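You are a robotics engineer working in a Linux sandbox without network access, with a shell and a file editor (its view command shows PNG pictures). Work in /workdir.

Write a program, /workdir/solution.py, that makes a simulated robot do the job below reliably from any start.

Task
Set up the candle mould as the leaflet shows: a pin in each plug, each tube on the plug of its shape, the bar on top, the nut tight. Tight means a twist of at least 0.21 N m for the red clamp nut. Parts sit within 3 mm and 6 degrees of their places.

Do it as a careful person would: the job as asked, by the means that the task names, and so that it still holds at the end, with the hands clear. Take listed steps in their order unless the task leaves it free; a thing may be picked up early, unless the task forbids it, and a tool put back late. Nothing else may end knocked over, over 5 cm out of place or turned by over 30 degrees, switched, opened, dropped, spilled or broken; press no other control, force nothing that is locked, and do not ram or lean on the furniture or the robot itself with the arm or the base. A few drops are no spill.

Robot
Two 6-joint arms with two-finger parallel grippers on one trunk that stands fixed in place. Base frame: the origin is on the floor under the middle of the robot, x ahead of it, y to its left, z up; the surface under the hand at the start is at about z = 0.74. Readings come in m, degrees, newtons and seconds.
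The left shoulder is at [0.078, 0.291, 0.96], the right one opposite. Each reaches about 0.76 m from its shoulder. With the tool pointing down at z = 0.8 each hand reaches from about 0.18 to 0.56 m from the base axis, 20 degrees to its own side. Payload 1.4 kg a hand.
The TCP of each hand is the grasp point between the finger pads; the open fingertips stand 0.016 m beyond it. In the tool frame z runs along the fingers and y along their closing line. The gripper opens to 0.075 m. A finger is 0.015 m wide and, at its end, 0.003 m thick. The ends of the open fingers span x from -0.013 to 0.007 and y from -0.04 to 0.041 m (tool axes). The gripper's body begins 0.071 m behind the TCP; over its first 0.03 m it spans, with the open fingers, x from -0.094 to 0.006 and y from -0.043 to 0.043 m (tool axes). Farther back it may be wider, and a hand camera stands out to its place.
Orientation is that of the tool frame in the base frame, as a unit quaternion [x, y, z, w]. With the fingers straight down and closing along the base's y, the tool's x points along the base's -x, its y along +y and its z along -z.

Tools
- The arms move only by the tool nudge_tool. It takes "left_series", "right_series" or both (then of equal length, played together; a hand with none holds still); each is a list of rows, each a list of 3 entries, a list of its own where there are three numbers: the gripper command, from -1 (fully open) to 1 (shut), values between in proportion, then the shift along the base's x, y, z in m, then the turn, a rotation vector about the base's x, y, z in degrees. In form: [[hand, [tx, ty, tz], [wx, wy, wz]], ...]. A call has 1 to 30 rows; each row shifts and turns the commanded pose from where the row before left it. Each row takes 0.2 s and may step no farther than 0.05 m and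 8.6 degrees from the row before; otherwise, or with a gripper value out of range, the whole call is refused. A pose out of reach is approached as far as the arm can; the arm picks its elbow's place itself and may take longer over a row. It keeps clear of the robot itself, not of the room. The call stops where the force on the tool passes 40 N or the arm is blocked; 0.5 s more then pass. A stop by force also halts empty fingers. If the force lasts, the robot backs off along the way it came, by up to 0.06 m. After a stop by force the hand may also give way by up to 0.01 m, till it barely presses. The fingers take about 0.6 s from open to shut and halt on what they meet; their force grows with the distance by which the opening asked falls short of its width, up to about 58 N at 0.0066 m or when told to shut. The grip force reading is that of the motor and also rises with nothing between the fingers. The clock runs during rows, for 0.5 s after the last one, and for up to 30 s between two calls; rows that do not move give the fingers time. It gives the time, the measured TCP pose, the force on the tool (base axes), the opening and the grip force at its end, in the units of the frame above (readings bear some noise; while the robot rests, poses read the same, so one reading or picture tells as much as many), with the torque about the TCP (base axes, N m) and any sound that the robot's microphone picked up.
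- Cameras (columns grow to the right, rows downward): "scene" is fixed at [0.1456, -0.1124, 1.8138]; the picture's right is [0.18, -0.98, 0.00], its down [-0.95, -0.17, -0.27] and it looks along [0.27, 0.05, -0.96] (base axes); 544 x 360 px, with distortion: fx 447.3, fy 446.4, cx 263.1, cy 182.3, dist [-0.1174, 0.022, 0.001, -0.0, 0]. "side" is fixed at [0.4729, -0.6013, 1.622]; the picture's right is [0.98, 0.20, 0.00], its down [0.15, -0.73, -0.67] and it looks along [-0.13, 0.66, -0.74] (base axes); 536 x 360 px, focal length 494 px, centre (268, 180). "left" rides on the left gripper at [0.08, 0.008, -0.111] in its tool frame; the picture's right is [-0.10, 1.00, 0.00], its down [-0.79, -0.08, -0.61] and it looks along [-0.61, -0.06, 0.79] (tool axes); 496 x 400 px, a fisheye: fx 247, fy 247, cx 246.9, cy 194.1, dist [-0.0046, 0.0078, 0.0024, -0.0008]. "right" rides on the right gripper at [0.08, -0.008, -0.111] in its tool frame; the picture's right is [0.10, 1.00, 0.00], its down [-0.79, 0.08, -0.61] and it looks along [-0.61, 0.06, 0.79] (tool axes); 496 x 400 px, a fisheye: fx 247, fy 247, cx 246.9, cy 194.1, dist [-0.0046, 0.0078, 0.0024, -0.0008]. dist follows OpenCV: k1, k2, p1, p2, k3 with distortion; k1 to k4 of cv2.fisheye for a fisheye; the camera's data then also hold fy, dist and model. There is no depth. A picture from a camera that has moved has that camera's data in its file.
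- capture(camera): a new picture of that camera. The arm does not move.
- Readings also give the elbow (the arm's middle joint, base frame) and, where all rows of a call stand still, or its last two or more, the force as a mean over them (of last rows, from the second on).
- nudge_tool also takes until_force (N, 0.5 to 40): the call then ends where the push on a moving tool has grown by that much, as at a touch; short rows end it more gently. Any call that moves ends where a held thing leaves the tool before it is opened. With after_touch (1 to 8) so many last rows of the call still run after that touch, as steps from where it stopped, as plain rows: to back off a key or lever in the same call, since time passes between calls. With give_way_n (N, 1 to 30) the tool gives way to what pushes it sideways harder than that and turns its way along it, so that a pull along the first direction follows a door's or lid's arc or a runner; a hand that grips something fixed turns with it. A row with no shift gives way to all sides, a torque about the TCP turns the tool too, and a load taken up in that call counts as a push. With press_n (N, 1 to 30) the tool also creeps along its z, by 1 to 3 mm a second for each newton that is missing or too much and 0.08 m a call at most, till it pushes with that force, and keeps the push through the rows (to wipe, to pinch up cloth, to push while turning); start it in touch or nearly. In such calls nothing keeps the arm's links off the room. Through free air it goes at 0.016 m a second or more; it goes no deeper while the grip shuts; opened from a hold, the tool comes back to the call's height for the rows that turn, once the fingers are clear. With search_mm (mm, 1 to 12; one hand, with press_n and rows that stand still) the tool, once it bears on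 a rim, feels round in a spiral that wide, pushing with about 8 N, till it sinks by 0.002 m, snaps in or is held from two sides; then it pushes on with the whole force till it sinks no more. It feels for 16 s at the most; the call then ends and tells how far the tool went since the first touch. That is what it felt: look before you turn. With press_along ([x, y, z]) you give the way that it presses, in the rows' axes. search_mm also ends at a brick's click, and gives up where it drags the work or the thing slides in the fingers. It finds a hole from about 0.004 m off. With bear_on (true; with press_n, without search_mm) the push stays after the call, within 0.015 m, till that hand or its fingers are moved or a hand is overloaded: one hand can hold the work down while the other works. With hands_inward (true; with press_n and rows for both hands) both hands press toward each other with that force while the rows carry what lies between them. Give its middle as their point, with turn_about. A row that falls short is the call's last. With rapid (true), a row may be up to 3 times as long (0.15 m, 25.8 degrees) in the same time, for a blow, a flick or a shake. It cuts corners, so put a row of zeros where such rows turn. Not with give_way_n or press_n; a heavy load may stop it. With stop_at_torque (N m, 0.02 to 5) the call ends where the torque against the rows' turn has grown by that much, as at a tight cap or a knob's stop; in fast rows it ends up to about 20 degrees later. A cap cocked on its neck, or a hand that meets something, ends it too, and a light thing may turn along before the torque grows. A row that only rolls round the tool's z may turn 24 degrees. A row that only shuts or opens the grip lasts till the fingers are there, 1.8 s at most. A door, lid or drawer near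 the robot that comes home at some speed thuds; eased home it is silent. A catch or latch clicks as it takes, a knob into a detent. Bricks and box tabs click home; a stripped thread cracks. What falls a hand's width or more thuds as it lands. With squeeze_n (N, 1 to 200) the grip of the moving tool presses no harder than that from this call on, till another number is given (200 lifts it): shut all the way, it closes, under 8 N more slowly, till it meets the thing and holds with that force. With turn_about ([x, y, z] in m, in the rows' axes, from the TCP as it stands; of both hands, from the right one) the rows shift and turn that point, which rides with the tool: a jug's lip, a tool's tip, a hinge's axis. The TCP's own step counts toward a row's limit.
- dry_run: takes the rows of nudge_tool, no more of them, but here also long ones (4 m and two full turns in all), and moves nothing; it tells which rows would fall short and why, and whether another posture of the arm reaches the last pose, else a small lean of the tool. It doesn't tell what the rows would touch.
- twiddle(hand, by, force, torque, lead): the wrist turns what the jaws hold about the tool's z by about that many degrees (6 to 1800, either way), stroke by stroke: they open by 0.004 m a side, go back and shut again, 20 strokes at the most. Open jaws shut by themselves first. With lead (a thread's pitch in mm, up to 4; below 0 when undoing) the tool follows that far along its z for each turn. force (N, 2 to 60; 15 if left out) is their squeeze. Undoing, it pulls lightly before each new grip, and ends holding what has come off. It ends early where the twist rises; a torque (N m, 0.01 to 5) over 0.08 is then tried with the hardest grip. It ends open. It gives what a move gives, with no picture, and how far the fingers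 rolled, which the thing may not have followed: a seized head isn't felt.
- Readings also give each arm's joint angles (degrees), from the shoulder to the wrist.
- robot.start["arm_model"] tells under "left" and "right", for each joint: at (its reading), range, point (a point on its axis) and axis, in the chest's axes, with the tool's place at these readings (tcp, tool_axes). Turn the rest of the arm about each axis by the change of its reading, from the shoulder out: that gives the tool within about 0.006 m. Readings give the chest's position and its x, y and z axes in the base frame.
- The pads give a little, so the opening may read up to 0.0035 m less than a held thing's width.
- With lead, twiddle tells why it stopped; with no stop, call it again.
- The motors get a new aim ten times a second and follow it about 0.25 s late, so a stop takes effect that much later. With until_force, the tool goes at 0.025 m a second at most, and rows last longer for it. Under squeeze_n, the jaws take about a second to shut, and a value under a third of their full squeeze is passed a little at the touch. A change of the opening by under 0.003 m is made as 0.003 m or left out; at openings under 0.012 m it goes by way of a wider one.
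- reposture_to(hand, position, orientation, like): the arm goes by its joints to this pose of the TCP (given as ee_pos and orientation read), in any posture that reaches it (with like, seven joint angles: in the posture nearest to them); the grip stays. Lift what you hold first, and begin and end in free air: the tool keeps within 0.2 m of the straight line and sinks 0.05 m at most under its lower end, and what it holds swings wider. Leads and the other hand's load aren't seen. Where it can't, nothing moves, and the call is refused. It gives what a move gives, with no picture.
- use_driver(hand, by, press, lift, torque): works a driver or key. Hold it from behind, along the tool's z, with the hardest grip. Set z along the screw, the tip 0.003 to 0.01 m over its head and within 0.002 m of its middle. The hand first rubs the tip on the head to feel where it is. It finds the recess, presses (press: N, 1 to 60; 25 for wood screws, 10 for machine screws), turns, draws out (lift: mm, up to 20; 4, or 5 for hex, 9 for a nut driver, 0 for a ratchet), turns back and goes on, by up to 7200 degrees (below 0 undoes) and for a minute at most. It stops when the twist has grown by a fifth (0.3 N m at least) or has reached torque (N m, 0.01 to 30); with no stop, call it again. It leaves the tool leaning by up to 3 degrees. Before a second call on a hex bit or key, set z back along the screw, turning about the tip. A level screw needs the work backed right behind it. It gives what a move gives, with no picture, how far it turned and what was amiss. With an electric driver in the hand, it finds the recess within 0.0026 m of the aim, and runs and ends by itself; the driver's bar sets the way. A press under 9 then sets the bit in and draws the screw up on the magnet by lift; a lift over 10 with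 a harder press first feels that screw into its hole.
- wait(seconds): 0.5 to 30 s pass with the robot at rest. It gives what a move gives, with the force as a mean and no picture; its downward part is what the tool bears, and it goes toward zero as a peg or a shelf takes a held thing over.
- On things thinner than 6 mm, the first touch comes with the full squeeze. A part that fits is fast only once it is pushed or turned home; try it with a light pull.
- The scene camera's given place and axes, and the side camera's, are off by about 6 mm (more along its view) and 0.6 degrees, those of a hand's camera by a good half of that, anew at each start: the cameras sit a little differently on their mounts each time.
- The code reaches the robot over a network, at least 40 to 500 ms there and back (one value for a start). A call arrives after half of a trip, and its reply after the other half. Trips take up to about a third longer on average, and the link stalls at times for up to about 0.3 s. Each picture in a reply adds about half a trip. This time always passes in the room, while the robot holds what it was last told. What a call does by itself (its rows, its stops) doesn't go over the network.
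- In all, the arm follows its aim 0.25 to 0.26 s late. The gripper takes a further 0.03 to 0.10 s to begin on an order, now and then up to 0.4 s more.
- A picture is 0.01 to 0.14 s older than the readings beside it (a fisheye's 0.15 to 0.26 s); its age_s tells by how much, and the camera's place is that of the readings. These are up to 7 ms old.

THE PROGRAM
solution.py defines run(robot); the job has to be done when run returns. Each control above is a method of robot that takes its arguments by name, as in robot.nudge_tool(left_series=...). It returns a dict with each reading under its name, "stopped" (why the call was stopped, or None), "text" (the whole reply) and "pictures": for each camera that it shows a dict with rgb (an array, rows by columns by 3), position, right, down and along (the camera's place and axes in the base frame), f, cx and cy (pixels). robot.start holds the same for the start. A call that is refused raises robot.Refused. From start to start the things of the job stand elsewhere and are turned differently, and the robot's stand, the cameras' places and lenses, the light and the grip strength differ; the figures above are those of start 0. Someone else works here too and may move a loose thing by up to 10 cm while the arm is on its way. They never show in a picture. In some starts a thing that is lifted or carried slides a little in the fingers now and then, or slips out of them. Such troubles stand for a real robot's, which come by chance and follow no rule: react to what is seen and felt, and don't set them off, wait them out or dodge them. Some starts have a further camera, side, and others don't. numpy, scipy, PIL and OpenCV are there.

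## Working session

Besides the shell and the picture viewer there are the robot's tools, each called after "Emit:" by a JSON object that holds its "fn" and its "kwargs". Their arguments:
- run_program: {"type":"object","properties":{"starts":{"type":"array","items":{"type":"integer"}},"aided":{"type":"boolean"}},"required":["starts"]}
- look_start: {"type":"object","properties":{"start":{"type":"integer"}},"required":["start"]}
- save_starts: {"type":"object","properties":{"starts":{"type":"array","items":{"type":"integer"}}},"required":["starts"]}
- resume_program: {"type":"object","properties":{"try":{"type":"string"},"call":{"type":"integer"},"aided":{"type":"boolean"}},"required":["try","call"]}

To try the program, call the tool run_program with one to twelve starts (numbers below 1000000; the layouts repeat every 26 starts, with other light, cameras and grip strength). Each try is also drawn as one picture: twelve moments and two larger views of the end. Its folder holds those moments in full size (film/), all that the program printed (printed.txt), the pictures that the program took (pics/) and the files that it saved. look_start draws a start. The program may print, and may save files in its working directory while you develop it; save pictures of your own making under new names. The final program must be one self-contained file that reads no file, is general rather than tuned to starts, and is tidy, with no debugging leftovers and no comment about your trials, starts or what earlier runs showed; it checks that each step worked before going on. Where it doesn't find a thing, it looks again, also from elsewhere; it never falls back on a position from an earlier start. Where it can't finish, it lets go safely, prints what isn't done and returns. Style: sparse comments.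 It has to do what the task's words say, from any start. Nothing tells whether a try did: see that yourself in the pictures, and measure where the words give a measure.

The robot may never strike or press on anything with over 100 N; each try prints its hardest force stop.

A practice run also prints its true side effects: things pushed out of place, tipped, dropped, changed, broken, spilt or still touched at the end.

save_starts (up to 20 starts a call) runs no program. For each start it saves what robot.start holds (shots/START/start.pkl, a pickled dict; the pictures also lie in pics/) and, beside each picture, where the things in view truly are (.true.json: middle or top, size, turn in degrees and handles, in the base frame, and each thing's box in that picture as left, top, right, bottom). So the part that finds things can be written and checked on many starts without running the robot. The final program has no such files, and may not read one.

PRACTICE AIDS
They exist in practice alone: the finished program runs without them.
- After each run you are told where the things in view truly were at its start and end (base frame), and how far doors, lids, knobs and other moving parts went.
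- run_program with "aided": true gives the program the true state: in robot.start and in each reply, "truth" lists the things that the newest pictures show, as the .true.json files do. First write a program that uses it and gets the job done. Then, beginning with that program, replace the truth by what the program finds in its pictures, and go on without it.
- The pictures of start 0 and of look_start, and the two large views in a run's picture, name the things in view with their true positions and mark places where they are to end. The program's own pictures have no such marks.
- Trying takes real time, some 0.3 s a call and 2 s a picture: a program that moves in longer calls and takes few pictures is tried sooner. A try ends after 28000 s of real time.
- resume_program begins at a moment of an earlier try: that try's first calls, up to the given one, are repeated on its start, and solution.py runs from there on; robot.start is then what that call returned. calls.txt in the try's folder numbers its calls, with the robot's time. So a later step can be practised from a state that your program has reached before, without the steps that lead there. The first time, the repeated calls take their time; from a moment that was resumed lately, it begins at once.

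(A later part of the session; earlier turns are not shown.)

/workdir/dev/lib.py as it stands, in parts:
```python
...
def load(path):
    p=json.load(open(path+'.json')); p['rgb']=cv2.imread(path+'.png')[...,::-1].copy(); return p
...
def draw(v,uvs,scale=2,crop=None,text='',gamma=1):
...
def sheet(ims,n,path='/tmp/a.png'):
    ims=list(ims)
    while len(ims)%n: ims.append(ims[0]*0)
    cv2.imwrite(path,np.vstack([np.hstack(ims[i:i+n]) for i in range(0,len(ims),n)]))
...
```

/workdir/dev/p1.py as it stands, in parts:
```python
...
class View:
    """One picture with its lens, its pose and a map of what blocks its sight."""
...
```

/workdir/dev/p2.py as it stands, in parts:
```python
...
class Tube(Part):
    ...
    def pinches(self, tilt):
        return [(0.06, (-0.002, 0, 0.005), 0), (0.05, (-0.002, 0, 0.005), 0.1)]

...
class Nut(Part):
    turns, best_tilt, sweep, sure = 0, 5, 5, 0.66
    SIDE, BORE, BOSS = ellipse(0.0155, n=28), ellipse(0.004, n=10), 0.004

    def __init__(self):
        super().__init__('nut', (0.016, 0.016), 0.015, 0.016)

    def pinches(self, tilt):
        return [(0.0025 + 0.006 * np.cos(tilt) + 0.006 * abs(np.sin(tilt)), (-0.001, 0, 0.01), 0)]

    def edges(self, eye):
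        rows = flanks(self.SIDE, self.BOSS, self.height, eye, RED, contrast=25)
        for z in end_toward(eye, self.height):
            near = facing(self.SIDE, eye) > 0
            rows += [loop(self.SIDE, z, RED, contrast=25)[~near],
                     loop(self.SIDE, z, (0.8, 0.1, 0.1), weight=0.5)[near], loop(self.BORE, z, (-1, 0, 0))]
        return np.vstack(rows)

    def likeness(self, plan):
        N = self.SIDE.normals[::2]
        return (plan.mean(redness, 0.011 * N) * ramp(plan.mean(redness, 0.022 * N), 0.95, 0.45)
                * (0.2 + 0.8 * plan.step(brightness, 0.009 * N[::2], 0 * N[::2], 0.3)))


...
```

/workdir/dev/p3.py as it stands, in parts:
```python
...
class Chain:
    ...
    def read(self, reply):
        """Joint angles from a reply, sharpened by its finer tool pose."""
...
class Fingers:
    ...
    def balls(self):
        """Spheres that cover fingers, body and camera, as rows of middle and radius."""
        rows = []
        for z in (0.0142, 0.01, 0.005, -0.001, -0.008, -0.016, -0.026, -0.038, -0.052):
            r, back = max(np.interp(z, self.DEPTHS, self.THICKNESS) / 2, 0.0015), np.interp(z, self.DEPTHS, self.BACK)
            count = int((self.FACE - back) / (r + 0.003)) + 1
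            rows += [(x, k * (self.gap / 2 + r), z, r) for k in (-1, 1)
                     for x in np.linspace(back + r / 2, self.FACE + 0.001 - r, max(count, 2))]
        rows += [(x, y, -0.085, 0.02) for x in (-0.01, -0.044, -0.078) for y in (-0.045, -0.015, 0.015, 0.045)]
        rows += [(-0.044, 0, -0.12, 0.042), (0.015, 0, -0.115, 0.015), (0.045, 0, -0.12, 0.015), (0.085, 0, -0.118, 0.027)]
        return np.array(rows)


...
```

```bash
cd /workdir; grep -v "gap\|spin -90" runs/015_start8/trace.txt | cut -c1-190 | sed 's/\[0.4[0-9]*, -0.00[0-9], /[/g' | head -72 | tail -30 | cut -c1-120
```

```text
[353 670s]       truth [(' bar', [0.835], -90.0, 0), (' nut', [0.851], 128.0, 0), ('base', [0.796], -90.0, 0)]
[357 682s]   spin 0 -90 True [ -1.1   1.8  -4.2   0.4   1.3 -89.8] F [-1.1, -1.5, -0.4] T [0.11, 0.09, 0.1] lead [ 0.2  
[358 682s]       truth [(' bar', [0.835], -90.0, 0), (' nut', [0.851], 38.0, 0), ('base', [0.796], -90.0, 0)]
[362 694s]   spin 0 -90 True [ -1.2   1.6  -3.8   0.5   0.9 -89.8] F [-4.6, -4.0, 0.2] T [0.16, -0.02, 0.06] lead [ 0.2 
[363 694s]       truth [(' bar', [0.835], -90.0, 0), (' nut', [0.851], -52.0, 0), ('base', [0.796], -90.0, 0)]
[367 705s]   spin 0 -90 True [ -1.1   0.6  -4.2   0.3   1.  -89.5] F [-3.0, -3.5, 0.9] T [0.02, -0.01, 0.11] lead [ 0.2 
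[368 705s]       truth [(' bar', [0.835], -90.0, 0), (' nut', [0.85], -141.0, 0), ('base', [0.796], -90.0, 0)]
[372 716s]   spin 0 -90 True [ -1.2   1.6  -3.6   0.3   0.9 -90. ] F [-5.0, -3.8, -0.2] T [0.02, 0.05, 0.05] lead [ 0.2 
[373 716s]       truth [(' bar', [0.835], -90.0, 0), (' nut', [0.85], 128.0, 0), ('base', [0.796], -90.0, 0)]
[377 728s]   spin 0 -90 True [ -0.6   0.3  -4.5   0.5   0.5 -89.7] F [-4.5, -2.8, 1.0] T [0.19, -0.02, 0.09] lead [ 0.3 
[378 728s]       truth [(' bar', [0.835], -90.0, 0), (' nut', [0.85], 38.0, 0), ('base', [0.796], -90.0, 0)]
[382 740s]   spin 0 -90 True [ -1.3   1.5  -4.7   0.3   1.  -89.6] F [-5.5, -3.4, 1.2] T [0.04, -0.01, 0.1] lead [ 0.2  
[383 740s]       truth [(' bar', [0.835], -90.0, 0), (' nut', [0.849], -52.0, 0), ('base', [0.796], -90.0, 0)]
[387 752s]   spin 0 -90 True [ -1.2   1.8  -5.7   0.4   1.  -89.7] F [-3.8, -3.3, 0.6] T [0.02, -0.01, 0.07] lead [ 0.2 
[388 752s]       truth [(' bar', [0.835], -90.0, 0), (' nut', [0.849], -142.0, 0), ('base', [0.796], -90.0, 0)]
[392 763s]   spin 0 -90 True [ -1.3   2.4  -4.8   0.7   1.3 -89.7] F [-5.1, -4.5, 0.2] T [0.02, 0.02, 0.09] lead [ 0.2  
[393 763s]       truth [(' bar', [0.835], -90.0, 0), (' nut', [0.849], 128.0, 0), ('base', [0.796], -90.0, 0)]
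[397 775s]   spin 0 -90 True [ -1.4   2.7  -5.6   0.8   1.4 -89.7] F [-4.4, -3.7, 0.7] T [0.2, -0.01, 0.06] lead [ 0.2  
[398 775s]       truth [(' bar', [0.835], -90.0, 0), (' nut', [0.848], 38.0, 0), ('base', [0.796], -90.0, 0)]
[402 787s]   spin 0 -90 True [ -0.6  -0.1  -6.1   0.3   0.7 -89.5] F [-4.7, -5.0, -0.4] T [0.18, -0.02, 0.09] lead [ 0.3
[403 787s]       truth [(' bar', [0.835], -93.0, 0), (' nut', [0.848], -52.0, 0), ('base', [0.796], -90.0, 0)]
[407 798s]   spin 0 -90 True [ -1.4   2.5  -5.6   0.5   1.2 -89.6] F [-5.1, -4.3, -0.6] T [0.13, 0.0, 0.08] lead [ 0.2  
[408 798s]       truth [(' bar', [0.835], -93.0, 0), (' nut', [0.848], -142.0, 0), ('base', [0.796], -90.0, 0)]
[412 810s]   spin 0 -90 True [ -1.    1.4  -6.   -0.    1.  -89.3] F [-4.8, -3.3, -0.7] T [0.15, -0.03, 0.16] lead [ 0.1
[413 810s]       truth [(' bar', [0.835], -93.0, 0), (' nut', [0.847], 129.0, 0), ('base', [0.796], -90.0, 0)]
[417 821s] STOP stopped in row 11 (right hand): the held thing left the tool; the commanded pose is now the measured one
[417 821s]   spin 0 -90 False [ -1.8   1.7  -5.6   0.3   0.9 -71.5] F [-2.3, 0.2, 0.0] T [0.09, -0.02, 0.0] lead [ 0. -0
[418 821s]       truth [(' bar', [0.835], -93.0, 0), (' nut', [0.847], 105.0, 0), ('base', [0.796], -90.0, 0)]
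[422 832s] STOP stopped in row 12 (right hand): the held thing left the tool; the commanded pose is now the measured one
[422 832s]   spin 0 -90 False [ -2.3   1.   -4.9  -0.1   1.3 -75.4] F [0.5, 0.1, 0.7] T [0.16, 0.0, -0.05] lead [ 0. -0.
```

```bash
cd /workdir
cd dev; python3 - <<'E'
s=open('p3.py').read()
s=s.replace("""        rows += [(x, y, -0.085, 0.02) for x in (-0.01, -0.044, -0.078) for y in (-0.045, -0.015, 0.015, 0.045)]
""","""        wide = max(0.028, self.gap / 2 + 0.004)
        rows += [(x, y, -0.085, 0.02) for x in (-0.01, -0.044, -0.078) for y in np.linspace(-wide, wide, 4)]
""")
open('p3.py','w').write(s)
s=open('p2.py').read()
s=s.replace("turns, best_tilt, sweep, sure = 0, 5, 5, 0.66","turns, best_tilt, sweep, sure = 0, 10, 6, 0.66")
s=s.replace("return [(0.06, (-0.002, 0, 0.005), 0), (0.05, (-0.002, 0, 0.005), 0.1)]","return [(z, (-0.002, 0, 0.005), cost) for z, cost in ((0.045, 0), (0.052, 0.2), (0.06, 0.8))]")
open('p2.py','w').write(s)
E
time python3 t4.py; grep -h "fit" ../runs/010_start*/trace.txt | awk '{n=$4; for(i=4;i<=NF;i++) if($i=="q"){print n,$(i+1)}}' | sort | awk '{a[$1]=a[$1]" "$2} END{for(k in a) print k, a[k]}' | cut -c1-700
```

```text
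 0  | piL 1.6 30 | piL 1.6 35 | piR 1.5 35 | piR 1.2 30 | sqL 1.5 15 | ovL 3.6 30 | roL 2.6 20 | heL 1.8 15 | baL 2.6 10 | nuL 3.4 35 3s
 1  | piR 1.3 35 | piR 1.5 35 | piR 1.3 30 | piR 1.1 25 | sqL 2.5 30 | ovR 2.9 35 | roL 2.0 30 | heL 5.3 40 | baR 2.9 15 | nuR 2.2 15 3s
 2  | piL 1.5 35 | piL 1.7 35 | piR 1.4 35 | piR 1.1 30 | sqL 3.1 35 | ovL 6.4 30 | roL 2.1 30 | heL 3.9 40 | baL 3.8 30 | nuR 5.0 40 3s
 3  | piR 1.6 40 | piR 1.7 35 | piR 1.4 35 | piR 1.2 30 | sqL 4.5 30 | ovR 7.5 40 | roL 2.2 30 | heR 3.2 45 | baR 4.0 35 | nuR 3.0 30 3s
 4  | piL 1.6 40 | piL 1.7 35 | piL 1.5 35 | piR 1.2 30 | sqL inf 20 | ovR 3.0 35 | roL 7.2 55 | heL 5.8 55 | baL inf 20 | nuL inf 20 3s
 5  | piL 1.5 35 | piL 1.7 40 | piR 1.4 35 | piR 1.1 30 | sqL 2.0 20 | ovL 2.6 20 | roL 1.9 20 | heL 2.6 25 | baL 2.8 15 | nuR 2.8 30 3s
 6  | piR 1.7 40 | piR 1.7 35 | piR 1.3 35 | piR 1.1 30 | sqL 2.3 25 | ovR 2.9 35 | roL 1.8 20 | heL 3.3 30 | baL 3.1 20 | nuL 2.3 20 3s
 7  | piL 1.6 35 | piR 1.8 35 | piR 1.4 35 | piR 1.1 25 | sqL 1.6 20 | ovL 4.6 35 | roL 2.4 25 | heL 3.0 30 | baL 2.8 20 | nuR 4.2 35 3s
 8  | piR 1.4 35 | piR 1.6 35 | piR 1.3 35 | piR 1.0 25 | sqL 2.4 25 | ovL 3.6 35 | roL 1.7 20 | heR 2.2 35 | baR 3.0 20 | nuR 2.5 20 3s
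 9  | piL 1.5 35 | piL 1.7 35 | piR 1.4 35 | piR 1.1 25 | sqL 1.7 20 | ovL 3.2 25 | roL 2.2 20 | heR 2.1 35 | baL 3.0 20 | nuR 2.9 30 3s
10  | piR 1.7 40 | piR 1.7 35 | piR 1.4 35 | piR 1.1 30 | sqL 3.6 40 | ovL inf 20 | roL 2.2 30 | heR 3.8 45 | baR 3.9 35 | nuL inf 20 3s
11  | piL 1.5 35 | piL 1.6 35 | piR 1.4 35 | piR 1.1 25 | sqL 1.7 15 | ovL 2.9 25 | roL 1.7 20 | heL 3.0 30 | baL 2.8 15 | nuL 2.2 20 3s
12  | piL 1.5 35 | piL 1.6 35 | piR 1.5 35 | piR 1.2 30 | sqL 1.7 15 | ovL 2.2 20 | roL 1.9 20 | heL 2.2 25 | baL 2.9 10 | nuL 2.9 30 3s
13  | piL 1.8 40 | piL 2.1 45 | piR 1.6 40 | piR 1.4 35 | sqL 2.5 30 | ovL inf 20 | roL 2.1 30 | heL 3.5 35 | baL 3.8 30 | nuL 2.5 25 2s
14  | piR 1.6 40 | piR 1.6 35 | piR 1.4 35 | piR 1.1 30 | sqL 3.1 35 | ovL 4.2 40 | roL 2.2 30 | heR 2.7 40 | baR 3.9 35 | nuR 3.9 35 2s
15  | piR 1.6 40 | piR 1.7 35 | piR 1.4 35 | piR 1.1 30 | sqL 1.9 20 | ovL 3.8 30 | roL 1.7 20 | heL 2.7 25 | baL 2.7 15 | nuR 2.7 25 3s
16  | piL 1.4 35 | piL 1.6 35 | piR 1.5 35 | piR 1.1 25 | sqL 1.8 15 | ovL 2.7 25 | roL 1.9 25 | heL 2.9 30 | baL 2.7 15 | nuR 4.4 35 3s
17  | piR 1.6 35 | piR 1.7 35 | piR 1.4 35 | piR 1.1 25 | sqL 1.7 15 | ovL 3.4 30 | roL 1.6 20 | heL 2.8 25 | baL 2.8 15 | nuL 3.8 30 3s
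18  | piL 1.3 35 | piL 1.5 35 | piL 1.7 40 | piR 1.8 40 | sqL inf 20 | ovL 2.2 20 | roL 2.0 15 | heL 2.5 20 | baL 3.3 10 | nuL 2.3 15 2s
19  | piL 2.2 45 | piL 2.0 40 | piR 1.6 35 | piR 1.1 25 | sqL inf 20 | ovL 3.3 40 | roL 7.4 55 | heL 5.3 50 | baL inf 20 | nuR 4.9 40 2s
20  | piR 1.6 40 | piR 1.6 35 | piR 1.3 35 | piR 1.1 30 | sqL 3.6 40 | ovR 6.7 40 | roL 2.2 30 | heR 2.4 35 | baR 4.4 35 | nuR 5.9 40 2s
21  | piR 1.3 30 | piR 1.4 30 | piR 1.3 30 | piR 1.1 30 | sqL 2.3 30 | ovR 4.5 40 | roL 1.6 25 | heL 5.0 45 | baR 2.8 15 | nuR 2.1 15 3s
22  | piR 1.6 40 | piR 1.8 35 | piR 1.4 35 | piR 1.2 30 | sqL 1.8 15 | ovL 3.0 20 | roL 1.8 20 | heL 2.5 25 | baL 2.5 15 | nuR 2.8 30 2s
23  | piR 1.7 40 | piR 1.7 35 | piR 1.4 35 | piR 1.1 30 | sqL 3.0 35 | ovR 4.5 40 | roL 2.3 30 | heL 4.5 40 | baR 4.1 35 | nuR 3.0 30 2s
24  | piL 1.7 40 | piL 1.8 40 | piR 1.6 40 | piR 1.4 35 | sqL 2.4 25 | ovL 3.2 35 | roL 2.5 25 | heL 3.0 30 | baL 3.5 20 | nuL 3.1 30 2s
25  | piR 1.4 35 | piR 1.6 30 | piR 1.3 30 | piR 1.0 25 | sqL 9.6 40 | ovL 3.3 35 | roL 1.7 20 | heL 3.5 35 | baR 2.8 20 | nuR 2.3 20 3s
square  0.15 0.17 0.19 0.21 0.21 0.27 0.28 0.54 0.60 0.61 0.67 0.68 0.70 0.70 0.71 0.75 0.82
round  0.07 0.17 0.24 0.32 0.37 0.38 0.39 0.45 0.53 0.58 0.58 0.59 0.60 0.64 0.67 0.71 0.71 0.73
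nut  0.06 0.09 0.11 0.13 0.17 0.18 0.21 0.26 0.33 0.35 0.36 0.38 0.56 0.71 0.77 0.80
base  0.30 0.30 0.39 0.40 0.41 0.41 0.48 0.49 0.49 0.50 0.50 0.50 0.51 0.52 0.53 0.53 0.54 0.55 0.55 0.55 0.55 0.56 0.56 0.57 0.57 0.57 0.57 0.57 0.57 0.57 0.58 0.58 0.58 0.58 0.58 0.58 0.59 0.59 0.59 0.59 0.59 0.59 0.59 0.59 0.59 0.59 0.59 0.60 0.60 0.61 0.61 0.61 0.61 0.62 0.62 0.63 0.63 0.63 0.63 0.63 0.63 0.63 0.63 0.63 0.64 0.64 0.64 0.65 0.65 0.65 0.65 0.65 0.65 0.65 0.65 0.65 0.66 0.66 0.66 0.66 0.66 0.66 0.67 0.67 0.67 0.67 0.67 0.67 0.68 0.68 0.68 0.68 0.68 0.68 0.68 0.69 0.69 0.69 0.69 0.69 0.70 0.70 0.70 0.70 0.70 0.70 0.71 0.71 0.71 0.71 0.71 0.71 0.71 0.71 0.72 0.72 0.72 0.72 0.73 0.73 0.73 0.73 0.73 0.73 0.73 0.73 0.73 0.73 0.73 0.74 0.74 0.74 0.75 0.75 0.78 0.78 0.78 0.79 0.80
oval  0.11 0.13 0.17 0.61 0.61 0.62 0.69 0.71 0.74 0.74 0.81
hexagonal  0.10 0.12 0.18 0.25 0.56 0.57 0.60 0.60 0.61 0.68 0.74 0.81
leaflet  0.69 0.77 0.80
pin  0.08 0.08 0.09 0.09 0.09 0.09 0.09 0.10 0.11 0.11 0.12 0.13 0.13 0.15 0.16 0.17 0.19 0.20 0.24 0.26 0.26 0.30 0.30 0.30 0.30 0.36 0.36 0.38 0.38 0.41 0.41 0.41 0.42 0.43 0.46 0.48 0.51 0.54 0.54 0.54 0.56 0.57 0.59 0.59 0.60 0.60 0.60 0.62 0.63 0.63 0.64 0.65 0.65 0.66 0.66 0.66 0.67 0.68 0.70 0.71 0.71 0.71 0.72 0.72 0.72 0.72 0.72 0.73 0.73 0.73 0.74 0.75 0.75 0.75 0.75 0.75 0.75 0.76 0.76 0.76 0.77 0.77 0.77 0.78 0.78 0.78 0.78 0.78 0.78 0.79 0.80 0.80 0.80 0.81 0.81 0.82 0.82 0.82 0.82 0.82 0.82 0.83 0.83 0.83 0.83 0.83 0.83 0.83 0.83 0.83 0.84 0.84 0.84 0.84 0.84 0.85 0.85 0.85 0.85 0.85 0.86 0.86 0.87 0.87 0.87 0.87 0.91
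fingers  0.81 0.88 0.90 0.90 0.90 0.94
bar  0.35 0.39 0.48 0.54 0.54 0.55 0.55 0.56 0.56 0.56 0.56 0.62 0.67 0.68 0.69 0.70 0.71 0.71 0.73 0.90 0.91 0.92
real	0m46.301s
user	1m27.951s
sys	0m0.541s
```

```bash
cd /workdir/dev; python3 - <<'E'
from lib import *
ims=[]
for s in (4,19,10,13,18,25):
    v=View(load(f'../shots/{s}/pics/000_scene'))
    ims.append(draw(v,[],1.6,(235 if s not in(10,) else 260,130,330,250),str(s)))
sheet(ims,3)
E
```

```text
(no output)
```

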